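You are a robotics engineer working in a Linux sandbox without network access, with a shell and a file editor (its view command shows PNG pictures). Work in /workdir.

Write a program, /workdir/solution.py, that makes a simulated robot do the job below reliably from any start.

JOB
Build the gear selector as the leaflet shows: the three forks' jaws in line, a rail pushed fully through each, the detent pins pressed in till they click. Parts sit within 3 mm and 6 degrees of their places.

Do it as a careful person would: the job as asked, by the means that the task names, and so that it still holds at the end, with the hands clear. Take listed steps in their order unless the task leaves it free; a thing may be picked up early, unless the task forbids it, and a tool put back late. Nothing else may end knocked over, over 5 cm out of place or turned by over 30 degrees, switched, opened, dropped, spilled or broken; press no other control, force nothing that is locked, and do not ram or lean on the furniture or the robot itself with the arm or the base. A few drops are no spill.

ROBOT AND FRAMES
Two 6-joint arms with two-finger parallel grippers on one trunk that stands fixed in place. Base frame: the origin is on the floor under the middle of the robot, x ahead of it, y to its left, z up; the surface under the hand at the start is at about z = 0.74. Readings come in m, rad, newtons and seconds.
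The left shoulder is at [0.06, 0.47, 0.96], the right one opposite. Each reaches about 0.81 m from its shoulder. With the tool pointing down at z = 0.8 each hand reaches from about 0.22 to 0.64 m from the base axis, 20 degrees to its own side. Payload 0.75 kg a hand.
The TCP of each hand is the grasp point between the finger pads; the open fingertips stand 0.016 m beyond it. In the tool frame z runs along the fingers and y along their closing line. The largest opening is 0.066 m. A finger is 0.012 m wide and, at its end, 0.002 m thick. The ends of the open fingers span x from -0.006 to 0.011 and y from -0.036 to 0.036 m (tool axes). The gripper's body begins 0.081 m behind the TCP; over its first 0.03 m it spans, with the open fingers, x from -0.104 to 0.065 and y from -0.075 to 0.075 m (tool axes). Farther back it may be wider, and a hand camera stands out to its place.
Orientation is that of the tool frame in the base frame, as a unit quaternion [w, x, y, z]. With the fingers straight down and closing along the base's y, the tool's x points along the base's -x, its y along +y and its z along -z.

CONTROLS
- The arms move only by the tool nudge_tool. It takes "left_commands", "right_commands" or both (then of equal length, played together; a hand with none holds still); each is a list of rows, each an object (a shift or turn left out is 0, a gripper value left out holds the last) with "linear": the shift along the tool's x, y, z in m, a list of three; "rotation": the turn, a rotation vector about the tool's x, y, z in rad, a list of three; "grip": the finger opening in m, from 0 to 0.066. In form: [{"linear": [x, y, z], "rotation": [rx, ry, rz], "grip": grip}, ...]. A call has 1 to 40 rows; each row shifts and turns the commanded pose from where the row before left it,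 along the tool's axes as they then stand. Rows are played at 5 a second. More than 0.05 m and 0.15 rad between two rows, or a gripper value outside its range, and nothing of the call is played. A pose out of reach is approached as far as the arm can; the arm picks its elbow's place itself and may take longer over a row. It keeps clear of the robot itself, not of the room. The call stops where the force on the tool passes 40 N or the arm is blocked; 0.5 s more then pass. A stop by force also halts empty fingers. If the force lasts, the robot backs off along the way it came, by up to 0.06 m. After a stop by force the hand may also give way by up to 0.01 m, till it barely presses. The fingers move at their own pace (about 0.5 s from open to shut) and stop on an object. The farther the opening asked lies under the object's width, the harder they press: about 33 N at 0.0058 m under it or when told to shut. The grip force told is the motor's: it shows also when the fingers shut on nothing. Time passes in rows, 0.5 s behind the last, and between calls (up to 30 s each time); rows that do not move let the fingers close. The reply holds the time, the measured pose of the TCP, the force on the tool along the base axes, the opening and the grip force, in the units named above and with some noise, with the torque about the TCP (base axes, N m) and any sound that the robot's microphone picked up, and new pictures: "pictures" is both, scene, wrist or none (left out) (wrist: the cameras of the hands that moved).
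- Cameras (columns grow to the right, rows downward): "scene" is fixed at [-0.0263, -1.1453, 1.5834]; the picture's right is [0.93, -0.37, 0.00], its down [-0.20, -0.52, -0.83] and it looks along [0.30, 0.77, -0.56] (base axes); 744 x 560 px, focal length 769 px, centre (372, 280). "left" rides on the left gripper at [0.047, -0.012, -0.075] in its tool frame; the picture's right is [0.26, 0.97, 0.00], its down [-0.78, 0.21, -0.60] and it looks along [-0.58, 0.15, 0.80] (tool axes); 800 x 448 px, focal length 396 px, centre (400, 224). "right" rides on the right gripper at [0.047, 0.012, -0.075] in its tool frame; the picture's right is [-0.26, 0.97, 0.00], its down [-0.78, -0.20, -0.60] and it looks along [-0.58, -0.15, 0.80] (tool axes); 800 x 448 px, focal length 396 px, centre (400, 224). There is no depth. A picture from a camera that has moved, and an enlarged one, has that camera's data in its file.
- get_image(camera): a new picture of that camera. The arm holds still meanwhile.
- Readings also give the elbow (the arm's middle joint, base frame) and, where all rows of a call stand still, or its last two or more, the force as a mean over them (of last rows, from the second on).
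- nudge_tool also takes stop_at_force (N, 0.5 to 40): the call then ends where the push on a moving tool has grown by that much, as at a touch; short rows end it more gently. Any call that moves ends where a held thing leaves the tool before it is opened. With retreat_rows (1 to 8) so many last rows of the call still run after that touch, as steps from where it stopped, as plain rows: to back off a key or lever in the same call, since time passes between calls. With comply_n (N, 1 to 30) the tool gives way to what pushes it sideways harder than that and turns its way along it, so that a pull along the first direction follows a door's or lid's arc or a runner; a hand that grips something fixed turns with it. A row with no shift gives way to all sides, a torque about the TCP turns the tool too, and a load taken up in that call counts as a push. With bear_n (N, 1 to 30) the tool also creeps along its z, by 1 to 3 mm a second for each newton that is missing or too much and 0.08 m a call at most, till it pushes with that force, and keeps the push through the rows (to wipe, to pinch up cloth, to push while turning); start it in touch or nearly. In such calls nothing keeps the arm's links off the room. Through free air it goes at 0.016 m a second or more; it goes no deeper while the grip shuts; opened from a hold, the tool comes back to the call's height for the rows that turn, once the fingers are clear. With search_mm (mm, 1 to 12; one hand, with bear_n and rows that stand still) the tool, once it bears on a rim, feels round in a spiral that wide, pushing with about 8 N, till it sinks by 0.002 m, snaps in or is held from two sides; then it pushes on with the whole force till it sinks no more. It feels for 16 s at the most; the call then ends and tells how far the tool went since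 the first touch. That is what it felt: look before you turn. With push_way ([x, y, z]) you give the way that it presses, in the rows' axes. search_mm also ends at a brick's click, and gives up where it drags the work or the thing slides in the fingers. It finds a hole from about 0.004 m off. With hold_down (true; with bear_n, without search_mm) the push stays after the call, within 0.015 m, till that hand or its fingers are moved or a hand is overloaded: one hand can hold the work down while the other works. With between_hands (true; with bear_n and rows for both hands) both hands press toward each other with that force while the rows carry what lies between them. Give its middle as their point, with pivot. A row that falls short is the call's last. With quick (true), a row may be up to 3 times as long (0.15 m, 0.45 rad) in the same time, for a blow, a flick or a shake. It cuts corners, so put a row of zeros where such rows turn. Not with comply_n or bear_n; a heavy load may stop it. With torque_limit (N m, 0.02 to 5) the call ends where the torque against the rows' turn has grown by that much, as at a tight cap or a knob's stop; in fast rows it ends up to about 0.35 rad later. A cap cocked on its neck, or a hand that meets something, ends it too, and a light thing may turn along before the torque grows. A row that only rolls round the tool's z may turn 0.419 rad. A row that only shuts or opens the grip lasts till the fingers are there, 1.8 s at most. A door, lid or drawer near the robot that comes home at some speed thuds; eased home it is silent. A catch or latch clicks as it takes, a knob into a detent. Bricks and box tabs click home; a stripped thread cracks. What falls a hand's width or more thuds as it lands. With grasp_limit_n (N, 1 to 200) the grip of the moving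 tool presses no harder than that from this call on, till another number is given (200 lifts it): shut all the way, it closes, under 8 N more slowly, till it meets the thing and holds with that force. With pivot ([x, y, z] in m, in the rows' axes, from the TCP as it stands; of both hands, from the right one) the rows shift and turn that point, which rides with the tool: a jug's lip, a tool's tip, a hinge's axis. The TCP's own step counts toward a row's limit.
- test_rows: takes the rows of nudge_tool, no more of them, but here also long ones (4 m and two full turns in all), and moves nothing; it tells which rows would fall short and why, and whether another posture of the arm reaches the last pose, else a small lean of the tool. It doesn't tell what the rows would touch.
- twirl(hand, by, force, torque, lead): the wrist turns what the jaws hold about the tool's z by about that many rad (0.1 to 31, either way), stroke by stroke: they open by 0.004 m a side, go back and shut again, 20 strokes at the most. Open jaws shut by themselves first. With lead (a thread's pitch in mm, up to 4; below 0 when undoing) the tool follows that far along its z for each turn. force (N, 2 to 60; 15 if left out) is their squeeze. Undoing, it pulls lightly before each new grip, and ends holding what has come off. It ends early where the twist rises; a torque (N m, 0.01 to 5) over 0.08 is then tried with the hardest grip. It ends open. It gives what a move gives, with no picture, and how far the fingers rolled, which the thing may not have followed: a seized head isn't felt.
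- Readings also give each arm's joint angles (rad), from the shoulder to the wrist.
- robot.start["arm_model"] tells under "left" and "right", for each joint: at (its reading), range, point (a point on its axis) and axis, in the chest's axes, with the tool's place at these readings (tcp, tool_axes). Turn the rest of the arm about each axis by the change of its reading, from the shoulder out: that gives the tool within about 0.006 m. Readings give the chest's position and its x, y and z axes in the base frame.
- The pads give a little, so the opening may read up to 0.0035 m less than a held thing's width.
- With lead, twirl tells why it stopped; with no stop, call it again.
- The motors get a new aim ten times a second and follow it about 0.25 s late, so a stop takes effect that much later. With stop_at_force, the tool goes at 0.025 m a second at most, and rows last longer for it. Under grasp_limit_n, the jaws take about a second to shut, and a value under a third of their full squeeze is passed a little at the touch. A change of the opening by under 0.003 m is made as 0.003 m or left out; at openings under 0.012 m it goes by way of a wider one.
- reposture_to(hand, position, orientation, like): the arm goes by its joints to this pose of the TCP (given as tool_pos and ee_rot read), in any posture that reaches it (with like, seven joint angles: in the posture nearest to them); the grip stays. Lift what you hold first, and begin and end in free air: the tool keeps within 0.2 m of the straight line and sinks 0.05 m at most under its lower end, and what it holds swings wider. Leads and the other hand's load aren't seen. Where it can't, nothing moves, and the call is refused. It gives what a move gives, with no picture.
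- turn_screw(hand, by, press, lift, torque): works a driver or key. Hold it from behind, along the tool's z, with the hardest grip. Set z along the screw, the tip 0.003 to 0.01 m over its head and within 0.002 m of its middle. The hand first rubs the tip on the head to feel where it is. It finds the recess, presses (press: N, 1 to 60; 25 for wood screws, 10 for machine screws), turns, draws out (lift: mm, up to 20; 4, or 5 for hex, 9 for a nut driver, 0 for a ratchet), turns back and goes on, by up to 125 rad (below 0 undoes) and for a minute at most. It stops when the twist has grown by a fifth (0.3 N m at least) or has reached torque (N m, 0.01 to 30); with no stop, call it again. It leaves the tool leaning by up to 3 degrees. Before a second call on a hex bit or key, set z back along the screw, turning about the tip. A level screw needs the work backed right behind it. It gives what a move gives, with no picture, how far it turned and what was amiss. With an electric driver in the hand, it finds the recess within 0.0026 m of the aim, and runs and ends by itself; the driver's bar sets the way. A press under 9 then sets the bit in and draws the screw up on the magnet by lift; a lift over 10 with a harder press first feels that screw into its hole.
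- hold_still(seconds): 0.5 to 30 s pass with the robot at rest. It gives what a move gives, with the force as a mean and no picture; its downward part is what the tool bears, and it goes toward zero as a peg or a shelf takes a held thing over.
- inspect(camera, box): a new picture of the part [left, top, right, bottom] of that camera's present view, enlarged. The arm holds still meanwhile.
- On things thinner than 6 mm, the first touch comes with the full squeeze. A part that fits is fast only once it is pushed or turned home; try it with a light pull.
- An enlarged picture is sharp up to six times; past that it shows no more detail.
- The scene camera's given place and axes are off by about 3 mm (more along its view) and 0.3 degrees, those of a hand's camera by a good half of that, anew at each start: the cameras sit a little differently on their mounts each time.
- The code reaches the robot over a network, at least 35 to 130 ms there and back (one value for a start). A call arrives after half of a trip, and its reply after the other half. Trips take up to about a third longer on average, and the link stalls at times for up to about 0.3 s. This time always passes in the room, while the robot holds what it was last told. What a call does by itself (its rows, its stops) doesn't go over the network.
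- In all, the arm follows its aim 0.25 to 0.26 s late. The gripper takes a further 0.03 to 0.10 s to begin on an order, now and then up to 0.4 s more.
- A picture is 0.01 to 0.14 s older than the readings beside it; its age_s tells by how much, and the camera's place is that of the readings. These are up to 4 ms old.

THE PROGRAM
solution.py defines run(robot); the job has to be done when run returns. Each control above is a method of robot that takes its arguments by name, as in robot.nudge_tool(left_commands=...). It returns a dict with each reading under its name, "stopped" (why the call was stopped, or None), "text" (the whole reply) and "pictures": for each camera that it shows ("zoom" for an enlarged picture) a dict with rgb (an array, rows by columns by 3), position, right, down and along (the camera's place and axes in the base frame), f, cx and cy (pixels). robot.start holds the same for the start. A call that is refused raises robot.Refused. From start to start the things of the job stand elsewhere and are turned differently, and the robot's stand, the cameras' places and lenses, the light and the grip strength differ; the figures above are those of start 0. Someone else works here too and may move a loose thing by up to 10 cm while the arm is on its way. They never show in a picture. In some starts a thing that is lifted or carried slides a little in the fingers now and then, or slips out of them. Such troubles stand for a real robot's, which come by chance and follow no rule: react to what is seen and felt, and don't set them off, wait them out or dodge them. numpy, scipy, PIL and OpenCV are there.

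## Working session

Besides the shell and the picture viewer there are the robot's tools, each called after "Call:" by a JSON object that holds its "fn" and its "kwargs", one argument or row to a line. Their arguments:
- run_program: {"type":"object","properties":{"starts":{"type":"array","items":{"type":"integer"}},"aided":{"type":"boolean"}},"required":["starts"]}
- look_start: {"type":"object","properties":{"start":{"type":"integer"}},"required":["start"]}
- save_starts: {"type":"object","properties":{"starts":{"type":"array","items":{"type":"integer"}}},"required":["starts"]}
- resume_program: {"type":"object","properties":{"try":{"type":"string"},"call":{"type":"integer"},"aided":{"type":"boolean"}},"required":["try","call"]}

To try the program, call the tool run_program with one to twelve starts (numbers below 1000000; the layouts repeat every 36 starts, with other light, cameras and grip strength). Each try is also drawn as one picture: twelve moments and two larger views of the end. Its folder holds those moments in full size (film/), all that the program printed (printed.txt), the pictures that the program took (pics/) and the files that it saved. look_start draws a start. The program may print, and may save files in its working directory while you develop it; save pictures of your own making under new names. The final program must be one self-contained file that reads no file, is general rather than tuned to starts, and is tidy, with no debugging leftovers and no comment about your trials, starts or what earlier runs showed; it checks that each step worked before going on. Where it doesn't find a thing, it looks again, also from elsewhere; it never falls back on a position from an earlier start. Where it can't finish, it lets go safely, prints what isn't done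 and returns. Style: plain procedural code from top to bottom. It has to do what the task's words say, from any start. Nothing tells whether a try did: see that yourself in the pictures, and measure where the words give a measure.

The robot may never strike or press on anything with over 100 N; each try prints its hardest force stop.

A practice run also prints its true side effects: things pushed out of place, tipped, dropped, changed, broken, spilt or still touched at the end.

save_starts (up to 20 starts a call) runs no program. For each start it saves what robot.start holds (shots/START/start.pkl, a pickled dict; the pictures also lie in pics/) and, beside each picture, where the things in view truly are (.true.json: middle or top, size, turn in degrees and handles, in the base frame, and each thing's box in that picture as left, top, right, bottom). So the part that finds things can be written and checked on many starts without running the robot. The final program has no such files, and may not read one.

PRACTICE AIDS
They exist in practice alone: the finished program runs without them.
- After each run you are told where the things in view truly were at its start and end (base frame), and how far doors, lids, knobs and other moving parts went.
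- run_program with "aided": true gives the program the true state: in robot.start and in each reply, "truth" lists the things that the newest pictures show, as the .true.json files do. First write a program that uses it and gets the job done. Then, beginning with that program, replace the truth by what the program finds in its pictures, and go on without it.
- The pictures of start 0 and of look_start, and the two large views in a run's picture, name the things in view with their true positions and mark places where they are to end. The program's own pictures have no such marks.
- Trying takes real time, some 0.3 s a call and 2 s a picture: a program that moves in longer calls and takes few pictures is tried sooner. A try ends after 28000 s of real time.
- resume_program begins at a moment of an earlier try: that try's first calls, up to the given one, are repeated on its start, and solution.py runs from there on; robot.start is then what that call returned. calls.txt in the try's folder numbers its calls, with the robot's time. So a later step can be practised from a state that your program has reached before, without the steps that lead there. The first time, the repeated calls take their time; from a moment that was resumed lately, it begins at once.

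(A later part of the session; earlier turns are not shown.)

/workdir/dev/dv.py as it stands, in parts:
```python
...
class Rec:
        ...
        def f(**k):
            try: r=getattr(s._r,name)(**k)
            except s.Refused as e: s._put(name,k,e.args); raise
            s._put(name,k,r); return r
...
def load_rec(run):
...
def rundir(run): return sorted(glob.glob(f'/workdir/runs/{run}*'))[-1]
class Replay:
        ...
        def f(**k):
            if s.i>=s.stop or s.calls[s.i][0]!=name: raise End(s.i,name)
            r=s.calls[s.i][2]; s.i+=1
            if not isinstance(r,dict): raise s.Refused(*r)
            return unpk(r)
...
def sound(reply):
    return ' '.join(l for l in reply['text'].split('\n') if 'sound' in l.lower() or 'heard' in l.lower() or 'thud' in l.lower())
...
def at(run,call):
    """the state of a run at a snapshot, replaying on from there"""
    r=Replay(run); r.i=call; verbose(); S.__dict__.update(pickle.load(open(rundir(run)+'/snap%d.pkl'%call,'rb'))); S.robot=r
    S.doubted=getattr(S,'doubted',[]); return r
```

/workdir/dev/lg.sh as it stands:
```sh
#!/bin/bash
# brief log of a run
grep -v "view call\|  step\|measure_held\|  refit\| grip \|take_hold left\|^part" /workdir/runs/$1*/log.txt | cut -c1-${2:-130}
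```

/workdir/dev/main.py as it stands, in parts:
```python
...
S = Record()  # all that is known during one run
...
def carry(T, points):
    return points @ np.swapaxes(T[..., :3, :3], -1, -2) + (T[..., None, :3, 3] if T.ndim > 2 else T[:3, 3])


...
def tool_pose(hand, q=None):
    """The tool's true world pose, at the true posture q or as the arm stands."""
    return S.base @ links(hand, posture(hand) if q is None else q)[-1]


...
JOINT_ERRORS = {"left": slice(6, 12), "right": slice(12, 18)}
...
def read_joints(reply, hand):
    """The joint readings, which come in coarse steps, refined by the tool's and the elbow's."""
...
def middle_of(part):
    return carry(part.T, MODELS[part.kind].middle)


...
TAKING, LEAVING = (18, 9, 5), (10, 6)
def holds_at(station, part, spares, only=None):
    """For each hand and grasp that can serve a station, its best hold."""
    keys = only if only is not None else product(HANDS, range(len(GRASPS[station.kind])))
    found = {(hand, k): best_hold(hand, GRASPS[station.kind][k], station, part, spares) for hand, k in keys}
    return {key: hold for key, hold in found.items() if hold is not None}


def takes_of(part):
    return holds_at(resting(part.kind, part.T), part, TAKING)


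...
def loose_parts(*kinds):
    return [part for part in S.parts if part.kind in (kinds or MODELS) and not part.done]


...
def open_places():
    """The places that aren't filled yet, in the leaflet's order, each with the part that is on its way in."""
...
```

Call:
{"fn": "run_program", "kwargs": {
  "starts": [117,118,119,120,123,125,126,127,128,131]
}}

```text
start 117: the program ran to its end; ended at 2620 s after 1530 calls; force stops 0; side effects: none; picture: runs/032_start117/film.png
truly, at the start (base frame, m): cranked fork middle [0.505, 0.225, 0.799], turned 0.0 degrees; straight fork middle [0.381, 0.382, 0.795], turned -29.0 degrees; cranked fork middle [0.565, 0.225, 0.799], turned 0.0 degrees; shift rail middle [0.508, -0.281, 0.762], turned -90.0 degrees; shift rail middle [0.451, -0.258, 0.747], turned -96.0 degrees; shift rail middle [0.592, -0.281, 0.762], turned -90.0 degrees; detent pin middle [0.666, 0.173, 0.749], turned -167.0 degrees; detent pin middle [0.277, 0.044, 0.749], turned 172.0 degrees; detent pin middle [0.487, 0.122, 0.749], turned -171.0 degrees
truly, at the end (base frame, m): cranked fork middle [0.412, 0.012, 0.815], turned -90.0 degrees; straight fork middle [0.42, -0.03, 0.815], turned 90.0 degrees; cranked fork middle [0.428, -0.072, 0.815], turned 90.0 degrees; shift rail middle [0.382, -0.023, 0.78], turned -90.0 degrees; shift rail middle [0.458, -0.023, 0.78], turned -90.0 degrees; shift rail middle [0.42, -0.023, 0.78], turned -90.0 degrees; detent pin middle [0.42, 0.06, 0.799], turned 104.0 degrees; detent pin middle [0.458, 0.06, 0.798], turned 95.0 degrees; detent pin middle [0.382, 0.06, 0.798], turned -139.0 degrees
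Trouble: the rail isn't where it was
Trouble: no way to bring a rail to its place
The gear selector is built.

start 118: the program ran to its end; ended at 2561 s after 1587 calls; force stops 0; side effects: none; picture: runs/032_start118/film.png
truly, at the start (base frame, m): cranked fork middle [0.455, 0.125, 0.799], turned 0.0 degrees; straight fork middle [0.349, 0.204, 0.769], turned -161.0 degrees; cranked fork middle [0.515, 0.125, 0.799], turned 0.0 degrees; shift rail middle [0.363, -0.358, 0.747], turned 97.0 degrees; shift rail middle [0.416, -0.349, 0.747], turned -87.0 degrees; shift rail middle [0.567, -0.358, 0.747], turned 93.0 degrees; detent pin middle [0.278, 0.197, 0.749], turned -153.0 degrees; detent pin middle [0.468, -0.098, 0.749], turned 154.0 degrees; detent pin middle [0.571, -0.091, 0.749], turned 84.0 degrees
truly, at the end (base frame, m): cranked fork middle [0.363, -0.088, 0.815], turned -90.0 degrees; straight fork middle [0.37, -0.13, 0.815], turned -90.0 degrees; cranked fork middle [0.378, -0.172, 0.815], turned 90.0 degrees; shift rail middle [0.37, -0.123, 0.78], turned -90.0 degrees; shift rail middle [0.408, -0.123, 0.78], turned -90.0 degrees; shift rail middle [0.332, -0.123, 0.78], turned -90.0 degrees; detent pin middle [0.332, -0.04, 0.799], turned 97.0 degrees; detent pin middle [0.37, -0.04, 0.799], turned 155.0 degrees; detent pin middle [0.408, -0.04, 0.798], turned 151.0 degrees
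The gear selector is built.

start 119: the program ran to its end; ended at 2444 s after 1401 calls; force stops 0; side effects: none; picture: runs/032_start119/film.png
truly, at the start (base frame, m): cranked fork middle [0.505, 0.125, 0.799], turned 0.0 degrees; straight fork middle [0.531, -0.103, 0.795], turned -62.0 degrees; cranked fork middle [0.565, 0.125, 0.799], turned 0.0 degrees; shift rail middle [0.388, -0.295, 0.747], turned 133.0 degrees; shift rail middle [0.55, -0.381, 0.762], turned -90.0 degrees; shift rail middle [0.592, -0.381, 0.762], turned -90.0 degrees; detent pin middle [0.631, 0.084, 0.749], turned -94.0 degrees; detent pin middle [0.327, 0.227, 0.749], turned 24.0 degrees; detent pin middle [0.3, 0.136, 0.749], turned 30.0 degrees; leaflet middle [0.76, -0.226, 0.873], turned -95.0 degrees
truly, at the end (base frame, m): cranked fork middle [0.413, -0.088, 0.815], turned -90.0 degrees; straight fork middle [0.42, -0.13, 0.815], turned -90.0 degrees; cranked fork middle [0.427, -0.172, 0.815], turned 90.0 degrees; shift rail middle [0.42, -0.123, 0.78], turned -90.0 degrees; shift rail middle [0.458, -0.123, 0.78], turned -90.0 degrees; shift rail middle [0.382, -0.123, 0.78], turned -90.0 degrees; detent pin middle [0.382, -0.04, 0.798], turned 171.0 degrees; detent pin middle [0.458, -0.04, 0.799], turned 154.0 degrees; detent pin middle [0.42, -0.04, 0.798], turned 158.0 degrees
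The gear selector is built.

start 120: the program ran to its end; ended at 2467 s after 1555 calls; force stops 0; side effects: none; picture: runs/032_start120/film.png
truly, at the start (base frame, m): cranked fork middle [0.505, 0.276, 0.799], turned 0.0 degrees; straight fork middle [0.537, 0.072, 0.795], turned 40.0 degrees; cranked fork middle [0.565, 0.276, 0.799], turned 0.0 degrees; shift rail middle [0.32, -0.092, 0.747], turned -79.0 degrees; shift rail middle [0.55, -0.23, 0.762], turned -90.0 degrees; shift rail middle [0.592, -0.23, 0.762], turned -90.0 degrees; detent pin middle [0.434, 0.391, 0.749], turned -165.0 degrees; detent pin middle [0.323, 0.155, 0.749], turned -120.0 degrees; detent pin middle [0.409, 0.186, 0.749], turned 122.0 degrees; leaflet middle [0.735, 0.133, 0.873], turned -98.0 degrees
truly, at the end (base frame, m): cranked fork middle [0.412, 0.063, 0.815], turned -90.0 degrees; straight fork middle [0.42, 0.021, 0.815], turned -90.0 degrees; cranked fork middle [0.427, -0.021, 0.815], turned 90.0 degrees; shift rail middle [0.382, 0.027, 0.78], turned -90.0 degrees; shift rail middle [0.458, 0.027, 0.78], turned -90.0 degrees; shift rail middle [0.42, 0.027, 0.78], turned -90.0 degrees; detent pin middle [0.458, 0.11, 0.799], turned -20.0 degrees; detent pin middle [0.42, 0.11, 0.799], turned 110.0 degrees; detent pin middle [0.382, 0.11, 0.799], turned 180.0 degrees
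Trouble: the right arm was stopped: stopped in row 19 (right hand): the held thing left the tool; the commanded pose is now the measured one
Trouble: the rail has slipped out of the fingers
Trouble: the rail lies otherwise than planned
Trouble: the right arm was stopped: stopped in row 18 (right hand): the arm was blocked; the commanded pose is now the measured one
Trouble: the fingers didn't close well on the pin
Trouble: the pin isn't where it was
The gear selector is built.

start 123: the program ran to its end; ended at 2640 s after 1526 calls; force stops 0; side effects: none; picture: runs/032_start123/film.png
truly, at the start (base frame, m): cranked fork middle [0.505, 0.276, 0.799], turned 0.0 degrees; straight fork middle [0.544, 0.384, 0.795], turned -3.0 degrees; cranked fork middle [0.565, 0.276, 0.799], turned 0.0 degrees; shift rail middle [0.413, -0.171, 0.747], turned -157.0 degrees; shift rail middle [0.55, -0.23, 0.762], turned -90.0 degrees; shift rail middle [0.579, 0.057, 0.747], turned 75.0 degrees; detent pin middle [0.423, 0.198, 0.749], turned 166.0 degrees; detent pin middle [0.395, 0.348, 0.749], turned -90.0 degrees; detent pin middle [0.331, 0.384, 0.749], turned -103.0 degrees; leaflet middle [0.781, 0.007, 0.873], turned -86.0 degrees
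truly, at the end (base frame, m): cranked fork middle [0.412, 0.062, 0.815], turned -89.0 degrees; straight fork middle [0.42, 0.021, 0.815], turned 90.0 degrees; cranked fork middle [0.428, -0.021, 0.815], turned 90.0 degrees; shift rail middle [0.458, 0.027, 0.78], turned -90.0 degrees; shift rail middle [0.42, 0.027, 0.78], turned -90.0 degrees; shift rail middle [0.413, -0.197, 0.748], turned -87.0 degrees; detent pin middle [0.395, 0.348, 0.749], turned -90.0 degrees; detent pin middle [0.331, 0.384, 0.749], turned -103.0 degrees
Trouble: the left arm was stopped: stopped in row 7 (left hand): the held thing left the tool; the commanded pose is now the measured one
Trouble: the cranked fork has slipped out of the fingers
Trouble: the right arm was stopped: stopped in row 31 (right hand): the held thing left the tool; the commanded pose is now the measured one
Trouble: the rail has slipped out of the fingers
Trouble: no way to bring a rail to its place
Trouble: no way to bring a rail to its place
Trouble: no way to bring a rail to its place
Trouble: no way to bring a rail to its place
Trouble: no way to bring a rail to its place
Trouble: no way to bring a rail to its place
Trouble: no way to bring a rail to its place
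Trouble: no way to bring a rail to its place
Trouble: no way to bring a rail to its place
Trouble: no way to bring a rail to its place
Trouble: no way to bring a rail to its place
Trouble: no way to bring a rail to its place
Trouble: no way to bring a rail to its place
Trouble: no way to bring a rail to its place
Not done: the near lane's rail, the far lane's pin, the middle lane's pin, the near lane's pin

start 125: the program ran to its end; ended at 2380 s after 1473 calls; force stops 0; side effects: none; picture: runs/032_start125/film.png
truly, at the start (base frame, m): cranked fork middle [0.555, 0.175, 0.799], turned 0.0 degrees; straight fork middle [0.36, 0.129, 0.795], turned -12.0 degrees; cranked fork middle [0.615, 0.175, 0.799], turned 0.0 degrees; shift rail middle [0.558, -0.331, 0.762], turned -90.0 degrees; shift rail middle [0.499, -0.364, 0.747], turned 89.0 degrees; shift rail middle [0.642, -0.331, 0.762], turned -90.0 degrees; detent pin middle [0.557, 0.076, 0.749], turned -107.0 degrees; detent pin middle [0.364, -0.155, 0.749], turned 113.0 degrees; detent pin middle [0.576, -0.165, 0.749], turned 153.0 degrees
truly, at the end (base frame, m): cranked fork middle [0.462, -0.038, 0.815], turned -90.0 degrees; straight fork middle [0.47, -0.08, 0.815], turned -90.0 degrees; cranked fork middle [0.477, -0.122, 0.815], turned 90.0 degrees; shift rail middle [0.47, -0.073, 0.78], turned -90.0 degrees; shift rail middle [0.508, -0.073, 0.78], turned -90.0 degrees; shift rail middle [0.432, -0.073, 0.78], turned -90.0 degrees; detent pin middle [0.47, 0.01, 0.799], turned 89.0 degrees; detent pin middle [0.432, 0.01, 0.799], turned -146.0 degrees
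The gear selector is built.

start 126: the program ran to its end; ended at 2189 s after 1345 calls; force stops 0; side effects: none; picture: runs/032_start126/film.png
truly, at the start (base frame, m): cranked fork middle [0.455, 0.125, 0.799], turned 0.0 degrees; straight fork middle [0.49, -0.015, 0.795], turned -108.0 degrees; cranked fork middle [0.515, 0.125, 0.799], turned 0.0 degrees; shift rail middle [0.375, -0.433, 0.747], turned 141.0 degrees; shift rail middle [0.5, -0.381, 0.762], turned -90.0 degrees; shift rail middle [0.514, -0.152, 0.747], turned 123.0 degrees; detent pin middle [0.498, 0.031, 0.749], turned -107.0 degrees; detent pin middle [0.569, -0.021, 0.749], turned -25.0 degrees; detent pin middle [0.28, -0.088, 0.749], turned -1.0 degrees; leaflet middle [0.709, -0.049, 0.873], turned -92.0 degrees
truly, at the end (base frame, m): cranked fork middle [0.362, -0.088, 0.815], turned -90.0 degrees; straight fork middle [0.37, -0.13, 0.815], turned -90.0 degrees; cranked fork middle [0.377, -0.172, 0.815], turned 90.0 degrees; shift rail middle [0.408, -0.123, 0.78], turned -90.0 degrees; shift rail middle [0.37, -0.123, 0.78], turned -90.0 degrees; shift rail middle [0.332, -0.123, 0.78], turned -90.0 degrees; detent pin middle [0.37, -0.04, 0.799], turned 84.0 degrees; detent pin middle [0.408, -0.04, 0.799], turned 85.0 degrees; detent pin middle [0.332, -0.04, 0.798], turned 177.0 degrees
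The gear selector is built.

start 127: the program ran to its end; ended at 3617 s after 2069 calls; force stops 0; side effects: none; picture: runs/032_start127/film.png
truly, at the start (base frame, m): cranked fork middle [0.505, 0.125, 0.799], turned 0.0 degrees; straight fork middle [0.486, 0.297, 0.795], turned -95.0 degrees; cranked fork middle [0.565, 0.125, 0.799], turned 0.0 degrees; shift rail middle [0.439, -0.373, 0.747], turned 116.0 degrees; shift rail middle [0.55, -0.381, 0.762], turned -90.0 degrees; shift rail middle [0.592, -0.381, 0.762], turned -90.0 degrees; detent pin middle [0.415, 0.22, 0.749], turned -15.0 degrees; detent pin middle [0.475, 0.2, 0.749], turned 168.0 degrees; detent pin middle [0.269, 0.056, 0.749], turned -65.0 degrees; leaflet middle [0.723, -0.138, 0.873], turned -93.0 degrees
truly, at the end (base frame, m): cranked fork middle [0.412, -0.088, 0.815], turned -90.0 degrees; straight fork middle [0.42, -0.13, 0.815], turned 90.0 degrees; cranked fork middle [0.427, -0.172, 0.815], turned 90.0 degrees; shift rail middle [0.458, -0.123, 0.78], turned -90.0 degrees; shift rail middle [0.42, -0.123, 0.78], turned -90.0 degrees; shift rail middle [0.382, -0.123, 0.78], turned -90.0 degrees; detent pin middle [0.458, -0.04, 0.799], turned 89.0 degrees; detent pin middle [0.42, -0.04, 0.798], turned 89.0 degrees; detent pin middle [0.377, -0.039, 0.806], turned 123.0 degrees
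Trouble: the pin isn't where it was
Trouble: no way to bring a pin to its place
Trouble: no way to bring a pin to its place
Trouble: no way to bring a pin to its place
Trouble: no way to bring a pin to its place
Trouble: no way to bring a pin to its place
Trouble: no way to bring a pin to its place
Trouble: no way to bring a pin to its place
Trouble: no way to bring a pin to its place
Trouble: no way to bring a pin to its place
Trouble: no way to bring a pin to its place
Trouble: no way to bring a pin to its place
Trouble: no way to bring a pin to its place
Trouble: no way to bring a pin to its place
Trouble: no way to bring a pin to its place
Trouble: no way to bring a pin to its place
Not done: the near lane's pin

start 128: the program ran to its end; ended at 2301 s after 1393 calls; force stops 0; side effects: none; picture: runs/032_start128/film.png
truly, at the start (base frame, m): cranked fork middle [0.455, 0.275, 0.799], turned 0.0 degrees; straight fork middle [0.28, 0.181, 0.795], turned -31.0 degrees; cranked fork middle [0.515, 0.275, 0.799], turned 0.0 degrees; shift rail middle [0.374, -0.292, 0.747], turned 106.0 degrees; shift rail middle [0.5, -0.231, 0.762], turned -90.0 degrees; shift rail middle [0.542, -0.231, 0.762], turned -90.0 degrees; detent pin middle [0.531, 0.072, 0.749], turned -164.0 degrees; detent pin middle [0.47, -0.031, 0.749], turned -26.0 degrees
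truly, at the end (base frame, m): cranked fork middle [0.378, -0.022, 0.815], turned 90.0 degrees; straight fork middle [0.37, 0.02, 0.815], turned -90.0 degrees; cranked fork middle [0.362, 0.062, 0.815], turned -90.0 degrees; shift rail middle [0.408, 0.027, 0.78], turned -90.0 degrees; shift rail middle [0.37, 0.027, 0.78], turned -90.0 degrees; shift rail middle [0.332, 0.027, 0.78], turned -90.0 degrees; detent pin middle [0.37, 0.11, 0.798], turned 102.0 degrees; detent pin middle [0.408, 0.11, 0.799], turned 64.0 degrees; detent pin middle [0.332, 0.11, 0.799], turned -144.0 degrees
The gear selector is built.

start 131: the program ran to its end; ended at 1778 s after 886 calls; force stops 0; side effects: none; picture: runs/032_start131/film.png
truly, at the start (base frame, m): cranked fork middle [0.505, 0.226, 0.799], turned 0.0 degrees; straight fork middle [0.414, 0.331, 0.795], turned 118.0 degrees; cranked fork middle [0.565, 0.226, 0.799], turned 0.0 degrees; shift rail middle [0.38, -0.227, 0.747], turned 43.0 degrees; shift rail middle [0.605, -0.302, 0.75], turned 180.0 degrees; shift rail middle [0.521, -0.011, 0.747], turned 81.0 degrees; detent pin middle [0.648, 0.223, 0.749], turned 121.0 degrees; detent pin middle [0.301, 0.146, 0.749], turned -132.0 degrees; detent pin middle [0.283, 0.065, 0.749], turned 51.0 degrees
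truly, at the end (base frame, m): cranked fork middle [0.54, 0.251, 0.758], turned -140.0 degrees; straight fork middle [0.42, -0.03, 0.815], turned 90.0 degrees; cranked fork middle [0.412, 0.012, 0.815], turned -90.0 degrees; shift rail middle [0.38, -0.227, 0.747], turned 43.0 degrees; shift rail middle [0.605, -0.302, 0.75], turned 180.0 degrees; shift rail middle [0.521, -0.011, 0.747], turned 81.0 degrees; detent pin middle [0.648, 0.223, 0.749], turned 121.0 degrees; detent pin middle [0.301, 0.146, 0.749], turned -132.0 degrees; detent pin middle [0.283, 0.065, 0.749], turned 51.0 degrees
Trouble: the left arm was stopped: stopped in row 9 (left hand): the held thing left the tool; the commanded pose is now the measured one
Trouble: the cranked fork has slipped out of the fingers
Trouble: no way to bring a cranked fork to its place
Trouble: no way to bring a cranked fork to its place
Trouble: no way to bring a cranked fork to its place
Trouble: no way to bring a cranked fork to its place
Trouble: no way to bring a cranked fork to its place
Trouble: no way to bring a cranked fork to its place
Trouble: no way to bring a cranked fork to its place
Trouble: no way to bring a cranked fork to its place
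Trouble: no way to bring a cranked fork to its place
Trouble: no way to bring a cranked fork to its place
Trouble: no way to bring a cranked fork to its place
Trouble: no way to bring a cranked fork to its place
Trouble: no way to bring a cranked fork to its place
Trouble: no way to bring a cranked fork to its place
Trouble: no way to bring a cranked fork to its place
Not done: the far lane's cranked fork, the far lane's rail, the middle lane's rail, the near lane's rail, the far lane's pin, the middle lane's pin, the near lane's pin
```

```bash
cd /workdir; awk 'NR%25==0' tmp/mem.log | head -14 | tr '\n' ';'; echo; ls runs/032_start125/film | tr '\n' ' '; bash dev/lg.sh 032_start131 150 | awk '/^MOVE/{p=1} p' | head -40
```

```text
03:29:37 1817 2167 2.14 21;03:37:58 1978 2005 1.77 21;03:46:20 2141 1843 1.80 21;03:54:41 2194 1790 1.29 21;04:03:01 1505 2479 1.91 13;04:11:22 747 3236 0.75 5;04:19:43 602 3382 0.27 4;
00_0s.png 01_204s.png 02_572s.png 03_759s.png 04_1082s.png 05_1374s.png 06_1604s.png 07_1835s.png 08_2074s.png 09_2199s.png 10_2313s.png 11_2380s.png MOVE 179 cra l c3.0(0.6+1.9) w10 tilt 15/14 cpu 110
    play taken up
 crept 223 feed_in left -1.3
    play taken up
 crept 235 feed_in left 0.5
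 examined 252 cranked fork [-12.   22.1  78. ] [-0.  0.  1.] short -0.02738464870724755 [-0.5 -0.  -0. ]
MOVE 260 str l c3.0(0.6+1.9) w10 tilt 14/14 cpu 120
    play taken up
    play taken up
 crept 296 feed_in left -0.6
 crept 304 feed_in left 0.4
 examined 321 straight fork [ -0.1 -19.7  78.1] [-0. -0.  1.] short 0.1256116750124967 [0.  0.5 0.1]
MOVE 328 cra l RELAY c6.0(0.6+1.9) w10 tilt 0/0 cpu 127
TROUBLE in make_move 346 the left arm was stopped: stopped in row 9 (left hand): the held thing left the tool; the commanded pose is now the measured 
TROUBLE in tidy_up 346 the cranked fork has slipped out of the fingers
SURVEY 348
 examined 375 cranked fork [124.9 259.5  18.5] [ 0.82  0.54 -0.2 ] short None 
SURVEY 382
 examined 409 cranked fork [124.9 259.5  18.6] [ 0.82  0.54 -0.2 ] short None 
TROUBLE in work_on 410 no way to bring a cranked fork to its place
SURVEY 416
 examined 443 cranked fork [124.9 259.5  18.6] [ 0.82  0.54 -0.2 ] short None 
TROUBLE in work_on 444 no way to bring a cranked fork to its place
SURVEY 450
 examined 477 cranked fork [125.  259.4  18.5] [ 0.82  0.54 -0.2 ] short None 
TROUBLE in work_on 478 no way to bring a cranked fork to its place
SURVEY 484
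 examined 511 cranked fork [125.  259.5  18.5] [ 0.82  0.54 -0.2 ] short None 
TROUBLE in work_on 512 no way to bring a cranked fork to its place
SURVEY 518
 examined 545 cranked fork [124.9 259.5  18.5] [ 0.82  0.54 -0.2 ] short None 
TROUBLE in work_on 546 no way to bring a cranked fork to its place
SURVEY 552
 examined 579 cranked fork [124.9 259.5  18.4] [ 0.82  0.54 -0.2 ] short None 
TROUBLE in work_on 580 no way to bring a cranked fork to its place
SURVEY 586
 examined 613 cranked fork [124.9 259.5  18.5] [ 0.82  0.54 -0.2 ] short None 
TROUBLE in work_on 614 no way to bring a cranked fork to its place
SURVEY 620
 examined 647 cranked fork [124.9 259.5  18.5] [ 0.82  0.54 -0.2 ] short None 
```

```bash
cd /workdir; bash dev/lg.sh 032_start123 150 | awk '/^MOVE.*rai/{p=1} p' | head -50; echo; bash dev/lg.sh 032_start127 150 | awk '/^MOVE.*pin/{c++} c>=3' | head -50
```

```text
MOVE 422 rai r c1.2(0.6+0.7) w12 tilt 15/14 cpu 121
 crept 469 feed_in left 0.2
 crept 472 feed_in left 133.1
 crept 502 feed_in left -1.1
 crept 529 feed_in left -0.7
 examined 550 rail [ 38.1 -80.3  40.1] [0. 1. 0.] short 66.03877216970913 [ -0.3 -66.   -0.2]
PUSH_RAIL 557
 crept 603 feed_in left -1.1
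 examined 624 rail [ 38.1 -13.4  39.9] [0. 1. 0.] short -0.8902654469814166 [ 0.   0.9 -0.1]
MOVE 631 rai r c2.1(0.5+0.8) w12 tilt 15/14 cpu 138
    play taken up
    play taken up
 crept 680 feed_in left -0.1
 crept 700 feed_in left 24.8
 crept 731 feed_in left -0.2
 examined 751 rail [  -0.1 -106.3   39.9] [0.   1.   0.01] short 92.03226238405811 [ -0.2 -92.   -1.2]
PUSH_RAIL 758
 crept 816 feed_in left -1.7
 examined 841 rail [  0.1 -13.7  39.7] [ 0.  1. -0.] short -0.6204997962394145 [ 0.1  0.6 -0.2]
MOVE 848 rai l RELAY c5.0(1.9+1.1) w12 tilt 20/14 cpu 156
 crept 885 feed_in left -0.1
 crept 889 feed_in left 2.2
 examined 911 rail [-124.1 -179.7    8.8] [ 0.04 -1.   -0.01] short None 
MOVE 918 rai r c1.2(0.4+0.9) w12 tilt 14/14 cpu 165
TROUBLE in set_down 936 the right arm was stopped: stopped in row 31 (right hand): the held thing left the tool; the commanded pose is now the measure
TROUBLE in tidy_up 936 the rail has slipped out of the fingers
SURVEY 938
TROUBLE in examine 963 the rail isn't where it was
 examined 988 rail [  -7.6 -238.     8.4] [-0.05  1.   -0.01] short None 
SURVEY 995
 examined 1026 rail [  -7.6 -238.     8.5] [-0.05  1.   -0.01] short None 
TROUBLE in work_on 1027 no way to bring a rail to its place
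SURVEY 1033
 examined 1064 rail [  -7.6 -238.1    8.5] [-0.05  1.   -0.01] short None 
TROUBLE in work_on 1065 no way to bring a rail to its place
SURVEY 1071
 examined 1102 rail [  -7.6 -238.     8.4] [-0.05  1.   -0.01] short None 
TROUBLE in work_on 1103 no way to bring a rail to its place
SURVEY 1109
 examined 1140 rail [  -7.6 -238.     8.4] [-0.05  1.   -0.01] short None 
TROUBLE in work_on 1141 no way to bring a rail to its place
SURVEY 1147
 examined 1178 rail [  -7.6 -238.1    8.4] [-0.05  1.   -0.01] short None 
TROUBLE in work_on 1179 no way to bring a rail to its place
SURVEY 1185
 examined 1216 rail [  -7.6 -238.     8.4] [-0.05  1.   -0.01] short None 
TROUBLE in work_on 1217 no way to bring a rail to its place
SURVEY 1223
 examined 1254 rail [  -7.6 -238.     8.5] [-0.05  1.   -0.01] short None 
TROUBLE in work_on 1255 no way to bring a rail to its place

MOVE 1378 pin l RELAY c4.0(0.4+0.7) w18 tilt 15/14 cpu 258
 crept 1406 feed_in left -0.7
 crept 1410 feed_in left -1.1
 examined 1426 pin [-141.2  144.3    9.7] [-0.31 -0.91 -0.27] short None 
  bench rail q 0.00 n 0 was 0.53
MOVE 1433 pin l c2.5(0.6+1.9) w18 tilt 44/30 cpu 265
 crept 1466 feed_in left -0.1
 crept 1472 feed_in left 5.2
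 felt 1473 stopped in row 3 (left hand): it sank and bears again, or is held from two sides; the commanded pose is now the measured one ['the left too
TROUBLE in examine 1491 the pin isn't where it was
SURVEY 1492
 examined 1519 pin [-46.1  71.7  69. ] [ 0.77 -0.18 -0.61] short None 
SURVEY 1526
 examined 1553 pin [-46.2  71.7  69. ] [ 0.77 -0.18 -0.61] short None 
TROUBLE in work_on 1554 no way to bring a pin to its place
SURVEY 1560
 examined 1587 pin [-46.4  71.8  69.3] [ 0.77 -0.18 -0.61] short None 
TROUBLE in work_on 1588 no way to bring a pin to its place
SURVEY 1594
 examined 1621 pin [-46.1  71.7  69.1] [ 0.77 -0.18 -0.61] short None 
TROUBLE in work_on 1622 no way to bring a pin to its place
SURVEY 1628
 examined 1655 pin [-46.1  71.7  69.1] [ 0.77 -0.18 -0.61] short None 
TROUBLE in work_on 1656 no way to bring a pin to its place
  bench rail q 0.00 n 0 was 0.47
SURVEY 1662
 examined 1689 pin [-46.2  71.8  69. ] [ 0.77 -0.18 -0.61] short None 
TROUBLE in work_on 1690 no way to bring a pin to its place
SURVEY 1696
 examined 1723 pin [-46.1  71.8  68.9] [ 0.77 -0.18 -0.61] short None 
TROUBLE in work_on 1724 no way to bring a pin to its place
  bench rail q 0.00 n 0 was 0.48
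SURVEY 1730
 examined 1757 pin [-46.2  71.7  69.1] [ 0.77 -0.18 -0.61] short None 
TROUBLE in work_on 1758 no way to bring a pin to its place
SURVEY 1764
 examined 1791 pin [-46.2  71.8  69.1] [ 0.77 -0.18 -0.61] short None 
TROUBLE in work_on 1792 no way to bring a pin to its place
SURVEY 1798
 examined 1825 pin [-46.2  71.8  69. ] [ 0.77 -0.18 -0.61] short None 
TROUBLE in work_on 1826 no way to bring a pin to its place
SURVEY 1832
 examined 1859 pin [-46.2  71.7  69.1] [ 0.77 -0.18 -0.61] short None 
TROUBLE in work_on 1860 no way to bring a pin to its place
SURVEY 1866
 examined 1893 pin [-46.1  71.8  69. ] [ 0.77 -0.18 -0.61] short None 
TROUBLE in work_on 1894 no way to bring a pin to its place
SURVEY 1900
 examined 1927 pin [-46.2  71.7  69.1] [ 0.77 -0.17 -0.61] short None 
TROUBLE in work_on 1928 no way to bring a pin to its place
```

```bash
cd /workdir; python3 - <<'E'
import cv2,glob,numpy as np
im=cv2.imread('runs/032_start125/film.png'); print(im.shape)
h=im.shape[0]; cv2.imwrite('tmp/a.png',im[int(h*.58):])
E
sed -n '/MOVE 1433/,/examined 1519/p' runs/032_start127/log.txt | grep -v "view call" | cut -c1-330
```

```text
(1000, 1280, 3)
MOVE 1433 pin l c2.5(0.6+1.9) w18 tilt 44/30 cpu 265
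  refit 1437 pin q 0.59 n 118 doubt 0.81 [-0.3 -0.3 -0.9  1.  -1.9  0. ] l0.59
    step 1438 behind 0.0 left 32.6 side [-0.3 -0.3  0.4] rot [1. 4. 0.] F [-4.  4.  3.] 
    step 1439 behind 0.0 left 28.3 side [-0.5 -0.6  0.7] rot [-2.  6. -0.] F [-3.  4.  3.] 
    step 1440 behind 0.0 left 24.7 side [-1.7 -0.   0.6] rot [-2.  4. -1.] F [-3.  4.  3.] 
    step 1441 behind 0.0 left 20.5 side [-0.9  0.6 -0.3] rot [-1.  5. -1.] F [-3.  4.  4.] 
    step 1442 behind 0.0 left 15.4 side [ 0.7  0.7 -0.9] rot [-1.  5. -1.] F [-3.  4.  3.] 
    step 1443 behind 0.0 left 11.5 side [ 0.6  0.2 -0.5] rot [-2.  6. -0.] F [-3.  5.  3.] 
    step 1444 behind 0.0 left 7.3 side [ 0.1  0.2 -0.2] rot [-2.  4. -0.] F [-3.  4.  3.] 
    step 1445 behind 0.0 left 3.7 side [ 0.2 -0.3  0.2] rot [-2.  4. -1.] F [-3.  4.  4.] 
    step 1446 behind 0.0 left -0.6 side [-0.8  0.4 -0.1] rot [-2.  5. -1.] F [-3.  4.  4.] 
    step 1447 behind 0.0 left -0.9 side [-0.5  0.2 -0. ] rot [-3.  5. -1.] F [-4.  4.  3.] 
 crept 1447 take_hold left -0.9
 grip 1448 left 0 -> 16.5
  measure_held 1457 pin q 0.94 n 41 doubt 0.76 [ 0.9  0.6 -1.3 -0.3  0.4 -0.2] l0.94 s0.93
  measure_held 1461 pin q 0.74 n 128 doubt 0.35 [-0.1 -0.   0.2  0.3  0.   0.2] l0.93 s0.91 r0.60
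    step 1463 behind 0.0 left 8.1 side [-0.6  3.   0. ] rot [1. 3. 0.] F [-1.  3.  2.] 
    step 1464 behind 0.0 left 1.6 side [-0.3  2.4  0. ] rot [6. 5. 2.] F [-4.  9.  1.] 
    step 1465 behind 0.0 left -0.5 side [0.1 1.4 0. ] rot [7. 6. 3.] F [-3.  8.  1.] 
    step 1466 behind 0.0 left -0.1 side [0.8 0.3 0. ] rot [4. 4. 2.] F [-5.  8.  1.] 
 crept 1466 feed_in left -0.1
    step 1467 behind 0.0 left 10.2 side [ 1.1 -0.1  0. ] rot [3. 3. 2.] F [-2.  5.  1.] 
    step 1468 behind 0.5 left 8.5 side [ 1.2 -0.1  0. ] rot [3. 4. 3.] F [-3.  5.  1.] 
    step 1469 behind 0.0 left 6.9 side [ 1.1 -0.7  0. ] rot [3. 4. 2.] F [-2.  5.  2.] 
    step 1470 behind 0.0 left 5.4 side [ 1.5 -1.4  0. ] rot [-1.  2.  3.] F [-2.  4.  1.] 
    step 1471 behind 0.0 left 5.2 side [ 2.1 -2.5  0. ] rot [-6. -1.  4.] F [ 0. -2.  4.] 
    step 1472 behind 1.6 left 5.2 side [ 2.2 -2.5  0. ] rot [-7. -7.  5.] F [ 1. -3. 11.] 
 crept 1472 feed_in left 5.2
 felt 1473 stopped in row 3 (left hand): it sank and bears again, or is held from two sides; the commanded pose is now the measured one ['the left tool went since the first touch: [0.0006, 0.0013, -0.0041]'] [-3.  5.  6.]
 grip 1476 left 28 -> 28.5
  refit 1487 pin q 0.16 n 137 doubt 0.90 [-1.7  2.4 -3.3  6.7 -2.  -0. ] s0.16 r0.17
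  refit 1487 pin q 0.29 n 177 doubt 0.63 [ -4.8   0.8   6.4  -6.3  26.2 155.3] s0.18 r0.35
  refit 1487 pin q 0.29 n 178 doubt 0.63 [ -4.6   0.9   5.4  -5.8  25.8 155.4] s0.22 r0.34
  refit 1487 pin q 0.29 n 140 doubt 0.73 [ -4.5   1.5   4.1  -4.3  19.2 156.3] s0.26 r0.32
  refit 1487 pin q 0.25 n 139 doubt 0.97 [ -4.6   1.5  -2.2  -5.5  -5.6 157.6] s0.20 r0.31
  refit 1491 pin q 0.25 n 277 doubt 0.42 [-0.3  0.4 -0.2  0.2  8.8 -0. ] s0.28 r0.34 r0.14
  refit 1491 pin q 0.23 n 224 doubt 0.62 [ -0.1   0.    1.9 -14.7  -1.5  -0.5] s0.22 r0.30 r0.19
  refit 1491 pin q 0.24 n 235 doubt 0.57 [  0.1  -0.2  -0.2 -14.8  -3.2  -0.2] s0.29 r0.29 r0.17
  refit 1491 pin q 0.17 n 240 doubt 0.49 [  0.1  -1.4  -1.4 -27.8  -1.1  -1.2] s0.16 r0.31 r0.08
  refit 1491 pin q 0.23 n 235 doubt 0.57 [  0.3  -0.5  -0.2 -16.5  -3.9  -0.2] s0.30 r0.26 r0.16
TROUBLE in examine 1491 the pin isn't where it was
SURVEY 1492
  refit 1515 pin q 0.27 n 261 doubt 0.53 [-0.6  0.5 -0.1 -0.5 -1.1  0. ] s0.33 r0.22
  refit 1515 pin q 0.59 n 237 doubt 0.42 [ -5.3   5.3   7.  104.1   7.   61.2] s0.60 r0.59
  refit 1519 pin q 0.61 n 366 doubt 0.32 [-0.   0.   0.4 -0.2  0.2  0. ] s0.59 r0.58 r0.66
  refit 1519 pin q 0.61 n 368 doubt 0.32 [ 0.   0.   0.4 -0.2  0.2 -0.9] s0.59 r0.58 r0.65
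 examined 1519 pin [-46.1  71.7  69. ] [ 0.77 -0.18 -0.61] short None 
```

View /workdir/tmp/a.png

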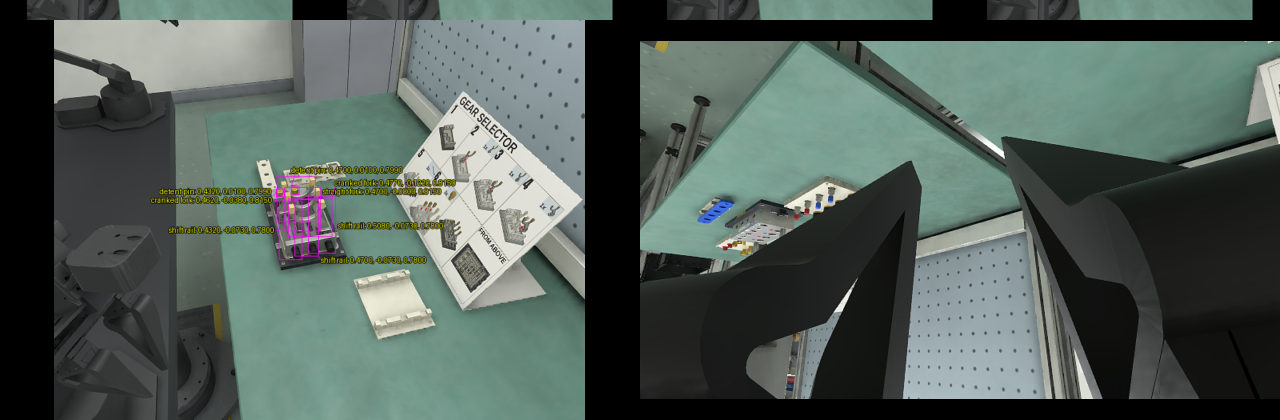

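```bash
cd /workdir; grep "examined.*pin.*short [-0-9]" runs/032_start125/log.txt | cut -c1-120; cat dev/pics.py; cd dev; python3 pics.py 032_start127 list 1448 1520 | tr '\n' ';'; python3 pics.py 032_start125 list 1440 1480 | tr '\n' ';'
```

```text
 examined 1086 pin [37.8 69.9 67.2] [ 0.    0.01 -1.  ] short 5.188741419152791 [-0.2 -0.2  5.2]
 examined 1130 pin [37.8 70.  62.9] [ 0. -0. -1.] short 0.8876772928321088 [-0.2  0.   0.9]
 examined 1245 pin [-0.4 69.9 68.7] [ 0.02  0.02 -1.  ] short 6.671845353395895 [-0.6 -0.3  6.7]
 examined 1290 pin [-0.4 70.3 63.1] [ 0.03 -0.01 -1.  ] short 1.1159182862402446 [-0.7  0.3  1.1]
 examined 1420 pin [-38.4  70.1  68.6] [ 0.01  0.01 -1.  ] short 6.5807122737204935 [-0.5  0.   6.6]
 examined 1466 pin [-38.4  70.4  63.2] [ 0.02 -0.02 -1.  ] short 1.1711301887349066 [-0.6  0.6  1.2]
from dv import *
d=load_rec(sys.argv[1]); ims=[]
if sys.argv[2]=='list':
    print([(i,n[0],k['camera']) for i,(n,k,r) in enumerate(d['calls']) if int(sys.argv[3])<=i<=int(sys.argv[4]) and isinstance(r,dict) and r.get('pictures')]); sys.exit()
for i in map(int,sys.argv[2:]):
    im=list(unpk(d['calls'][i][2])['pictures'].values())[0]['rgb']; im=cv2.resize(im,(640,int(640*im.shape[0]/im.shape[1]))); im=np.uint8(255*(im/255)**.8)
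    cv2.putText(im,str(i),(5,20),0,.7,(255,255,0),2); ims.append(im)
h=max(i.shape[0] for i in ims); ims=[np.pad(i,((0,h-i.shape[0]),(0,0),(0,0))) for i in ims]+[np.zeros((h,640,3),np.uint8)]*(len(ims)%2)
cv2.imwrite('/workdir/tmp/a.png',np.vstack([np.hstack(ims[k:k+2]) for k in range(0,len(ims),2)])[...,::-1])
[(1452, 'g', 'left'), (1453, 'i', 'left'), (1455, 'g', 'scene'), (1456, 'i', 'scene'), (1459, 'g', 'right'), (1460, 'i', 'right'), (1481, 'g', 'scene'), (1482, 'i', 'scene'), (1485, 'g', 'right'), (1486, 'i', 'right'), (1489, 'g', 'right'), (1490, 'i', 'right'), (1493, 'g', 'scene'), (1494, 'i', 'scene'), (1495, 'i', 'scene'), (1496, 'i', 'scene'), (1497, 'i', 'scene'), (1500, 'g', 'right'), (1503, 'g', 'right'), (1506, 'g', 'right'), (1509, 'g', 'scene'), (1510, 'i', 'scene'), (1513, 'g', 'right'), (1514, 'i', 'right'), (1517, 'g', 'right'), (1518, 'i', 'right')];[(1456, 'g', 'scene'), (1457, 'i', 'scene'), (1460, 'g', 'left'), (1461, 'i', 'left'), (1464, 'g', 'left'), (1465, 'i', 'left'), (1468, 'g', 'scene'), (1469, 'i', 'scene'), (1470, 'i', 'scene'), (1471, 'i', 'scene'), (1472, 'i', 'scene')];
```

```bash
cd /workdir/dev; python3 pics.py 032_start125 1461; cp ../tmp/a.png ../tmp/b.png; python3 pics.py 032_start127 1460 1482 1486 1514; python3 - <<'E'
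import cv2,numpy as np
a=cv2.imread('/workdir/tmp/a.png'); b=cv2.imread('/workdir/tmp/b.png'); cv2.imwrite('/workdir/tmp/a.png',cv2.resize(np.vstack([a,b]),None,fx=.8,fy=.8))
E
```

```text
(no output)
```

View /workdir/tmp/a.png

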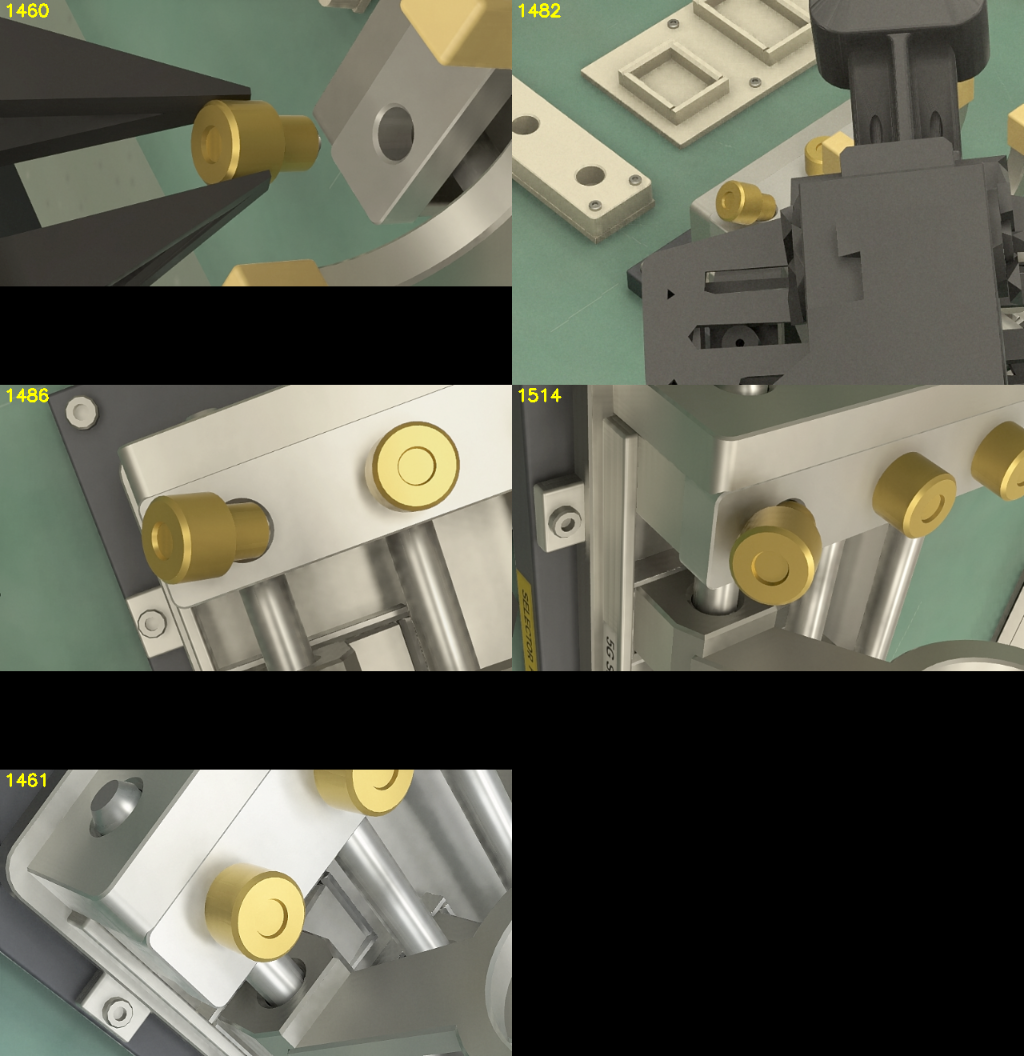

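```bash
cd /workdir/dev; export OMP_NUM_THREADS=1 OPENBLAS_NUM_THREADS=1; cat > t62.py <<'E'
# tool path per call, from the snapshot's calibration:  RUN hand a b
from dv import *
run,h,a,b=sys.argv[1],sys.argv[2],int(sys.argv[3]),int(sys.argv[4])
snaps=sorted(int(f.split('snap')[1][:-4]) for f in glob.glob(rundir(run)+'/snap*.pkl'))
r=at(run,min(snaps,key=lambda x:abs(x-a)))
for i in range(a,b+1):
    n,k,rep=r.calls[i]
    if not isinstance(rep,dict) or h+'_opening' not in rep: continue
    T=tool_pose(h,read_joints(rep,h)+S.errors[JOINT_ERRORS[h]])
    print(i,n[:5],len(k.get(h+'_commands',[])),'t%.1f'%rep['t'],carry(T,np.array([3,0,9.])).round(1),'y',T[:3,1].round(2),'z',T[:3,2].round(2),'op %.1f'%(rep[h+'_opening']*1e3),np.round(rep[h+'_ft_force']),(rep['stopped'] or '')[:60],sound(rep))
E
python3 t62.py 032_start127 left 1465 1480; python3 - <<'E'
from dv import *
d=load_rec('032_start127'); print(d['calls'][1473][2]['text'][:900])
E
```

```text
1465 nudge 2 t2368.2 [-39.2  72.5  84.7] y [-0.38 -0.92 -0.  ] z [ 0.45 -0.18 -0.87] op 16.5 [-3.  8.  1.]  
1466 nudge 2 t2369.2 [-38.5  71.4  85.1] y [-0.38 -0.92 -0.  ] z [ 0.45 -0.18 -0.87] op 16.5 [-5.  8.  1.]  
1467 nudge 2 t2370.2 [-38.3  71.1  84.9] y [-0.38 -0.92 -0.  ] z [ 0.45 -0.18 -0.87] op 16.5 [-2.  5.  1.]  
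1468 nudge 2 t2371.1 [-38.1  71.1  83.2] y [-0.38 -0.92 -0.  ] z [ 0.45 -0.18 -0.87] op 16.5 [-3.  5.  1.]  
1469 nudge 2 t2372.1 [-38.2  70.5  81.6] y [-0.38 -0.92 -0.  ] z [ 0.45 -0.18 -0.87] op 16.5 [-2.  5.  2.]  
1470 nudge 2 t2373.1 [-37.8  69.9  80.1] y [-0.38 -0.92  0.  ] z [ 0.45 -0.19 -0.87] op 16.5 [-2.  4.  1.]  
1471 nudge 2 t2374.1 [-37.3  68.9  79.9] y [-0.38 -0.93  0.  ] z [ 0.46 -0.19 -0.87] op 16.5 [ 0. -2.  4.]  
1472 nudge 2 t2375.1 [-37.4  68.9  79.9] y [-0.38 -0.93  0.  ] z [ 0.46 -0.19 -0.87] op 16.5 [ 1. -3. 11.]  
1473 nudge 3 t2389.9 [-36.9  70.1  75.8] y [-0.38 -0.92 -0.01] z [ 0.48 -0.19 -0.86] op 16.5 [-3.  5.  6.] stopped in row 3 (left hand): it sank and bears again, or is 
1474 repos 0 t2390.7 [-37.   70.1  75.8] y [-0.38 -0.92 -0.01] z [ 0.48 -0.19 -0.86] op 16.5 [-2.  2.  8.]  
1475 nudge 2 t2391.7 [-37.   70.2  75.9] y [-0.38 -0.92 -0.01] z [ 0.48 -0.19 -0.85] op 16.5 [ 2. -5. -0.]  
1476 nudge 3 t2392.9 [-36.4  70.3  76.2] y [-0.38 -0.92 -0.01] z [ 0.49 -0.19 -0.85] op 28.5 [ 2. -4.  0.]  
1477 nudge 12 t2395.9 [-65.3  81.2 127.7] y [-0.39 -0.92 -0.01] z [ 0.49 -0.2  -0.85] op 28.5 [ 5. -8. -2.]  
1478 nudge 36 t2403.8 [-194.4  674.1  321.8] y [-0.48  0.88  0.04] z [ 0.46  0.29 -0.84] op 28.5 [4. 0. 4.]  
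1479 nudge 0 t2411.1 [-196.   674.3  320.4] y [-0.48  0.88  0.03] z [ 0.46  0.29 -0.84] op 28.5 [2. 0. 0.]  
1480 hold_ 0 t2412.1 [-196.1  674.3  320.3] y [-0.48  0.88  0.03] z [ 0.46  0.29 -0.84] op 28.5 [ 2. -0.  2.]  
t: 2389.9
left_tool_pos: [0.376, -0.0356, 0.8217]
left_ee_rot: [0.062, 0.951, -0.17, 0.252]
left_ft_force: [-3.4, 5.1, 5.5]
left_mean force: [-0.42, 2.59, 9.76]
left_torque: [-0.05, -0.04, -0.05]
left_opening: 0.0165
left_gripper_force: 33.0
left_joint angles: [1.121, 0.766, 0.0, 1.29, -0.508, 0.735, -2.054]
left_elbow: [0.169, 0.2439, 1.135]
right_tool_pos: [0.478, -0.1389, 0.9394]
right_ee_rot: [-0.502, 0.801, 0.308, 0.108]
right_ft_force: [0.0, 0.6, 0.6]
right_mean force: [-2.1, -0.75, 0.94]
right_torque: [0.04, 0.06, 0.04]
right_opening: 0.066
right_gripper_force: 0.1
right_joint angles: [0.34, 0.564, 0.0, 1.52, 1.204, 1.187, 2.166]
right_elbow: [0.2591, -0.4, 1.1821]
left joints allow a turn about the tool's z of: [0.873, -5.061]
the left tool went since the first touch: [0.0006, 0.0013, -0.0041]
chest position: [-0.0002, 0.0, 0.9601]
chest axes: [[1.0, 0.0, 0.0002], [0.0, 1.0, -0.0
```

```bash
cd /workdir/dev; export OMP_NUM_THREADS=1 OPENBLAS_NUM_THREADS=1; cat t43.py; cat > t63.py <<'E'
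from dv import *
for run,call,kind in (('032_start123',995,'rail'),('032_start127',1526,'pin'),('032_start131',382,'cranked fork'),('032_start117',None,'rail')):
    if call is None:
        import re; c=int(re.search(r'TROUBLE in work_on (\d+) no way',open(rundir(run)+'/log.txt').read())[1])
        call=max(x for x in (int(f.split('snap')[1][:-4]) for f in glob.glob(rundir(run)+'/snap*.pkl')) if x<c)
    at(run,call); place=open_places()[0][0]
    print(run,place.name,'leaves',len(holds_at(place,None,LEAVING)))
    for part in loose_parts(kind):
        tk=takes_of(part); lv=holds_at(place,part,LEAVING)
        print('  ',middle_of(part).round(),part.T[:3,2].round(2),part.T[:3,1].round(2),'takes',len(tk),sorted((round(h.cost,1),k[0][0],k[1]) for k,h in tk.items())[:10],'leaves',len(lv),'both',len(set(tk)&set(lv)))
E
python3 t63.py
```

```text
# planner only: walks through the job, teleporting parts
from dv import *
for n in map(int,sys.argv[1:]):
    fake_state(n); t0=time.process_time(); out=[]
    for step in range(24):
        todo=open_places()
        if not todo: break
        m=M.next_move(todo[0][0])
        if m is None:
            out.append('FAIL %s %s'%(todo[0][0].kind,[(middle_of(p).round().tolist(),len(holds_at(resting(p.kind,p.T),p,TAKING))) for p in S.parts if p.kind==todo[0][0].kind and not p.done])); break
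        m.part.T=m.station.T if m.station.home else m.leave.T; m.part.relayed=not m.station.home
        out.append('%s%s%s%.0f'%(m.part.kind[0],m.take.hand[0],'' if m.station.home else '~',m.cost))
    print(n,'cpu %d'%(time.process_time()-t0),' '.join(out),flush=True)
032_start123 the near lane's rail leaves 35
   [  -8. -238.    8.] [-0.05  1.   -0.01] [-1.   -0.05 -0.  ] takes 0 [] leaves 35 both 0
032_start127 the near lane's pin leaves 0
   [-46.  72.  69.] [ 0.77 -0.18 -0.61] [0.24 0.97 0.02] takes 49 [(np.float64(1.0), 'r', 80), (np.float64(1.0), 'r', 81), (np.float64(2.0), 'l', 80), (np.float64(2.0), 'r', 78), (np.float64(2.0), 'r', 79), (np.float64(2.2), 'l', 75), (np.float64(2.2), 'l', 79), (np.float64(2.2), 'r', 74), (np.float64(2.2), 'r', 75), (np.float64(2.3), 'l', 74)] leaves 23 both 22
032_start131 the far lane's cranked fork leaves 25
   [125. 260.  19.] [ 0.82  0.54 -0.2 ] [0.15 0.12 0.98] takes 2 [(np.float64(6.0), 'l', 82), (np.float64(6.4), 'l', 80)] leaves 25 both 0
032_start117 the near lane's rail leaves 35
   [ 69. -23.  22.] [ 0.   -1.   -0.03] [1. 0. 0.] takes 0 [] leaves 35 both 0
```

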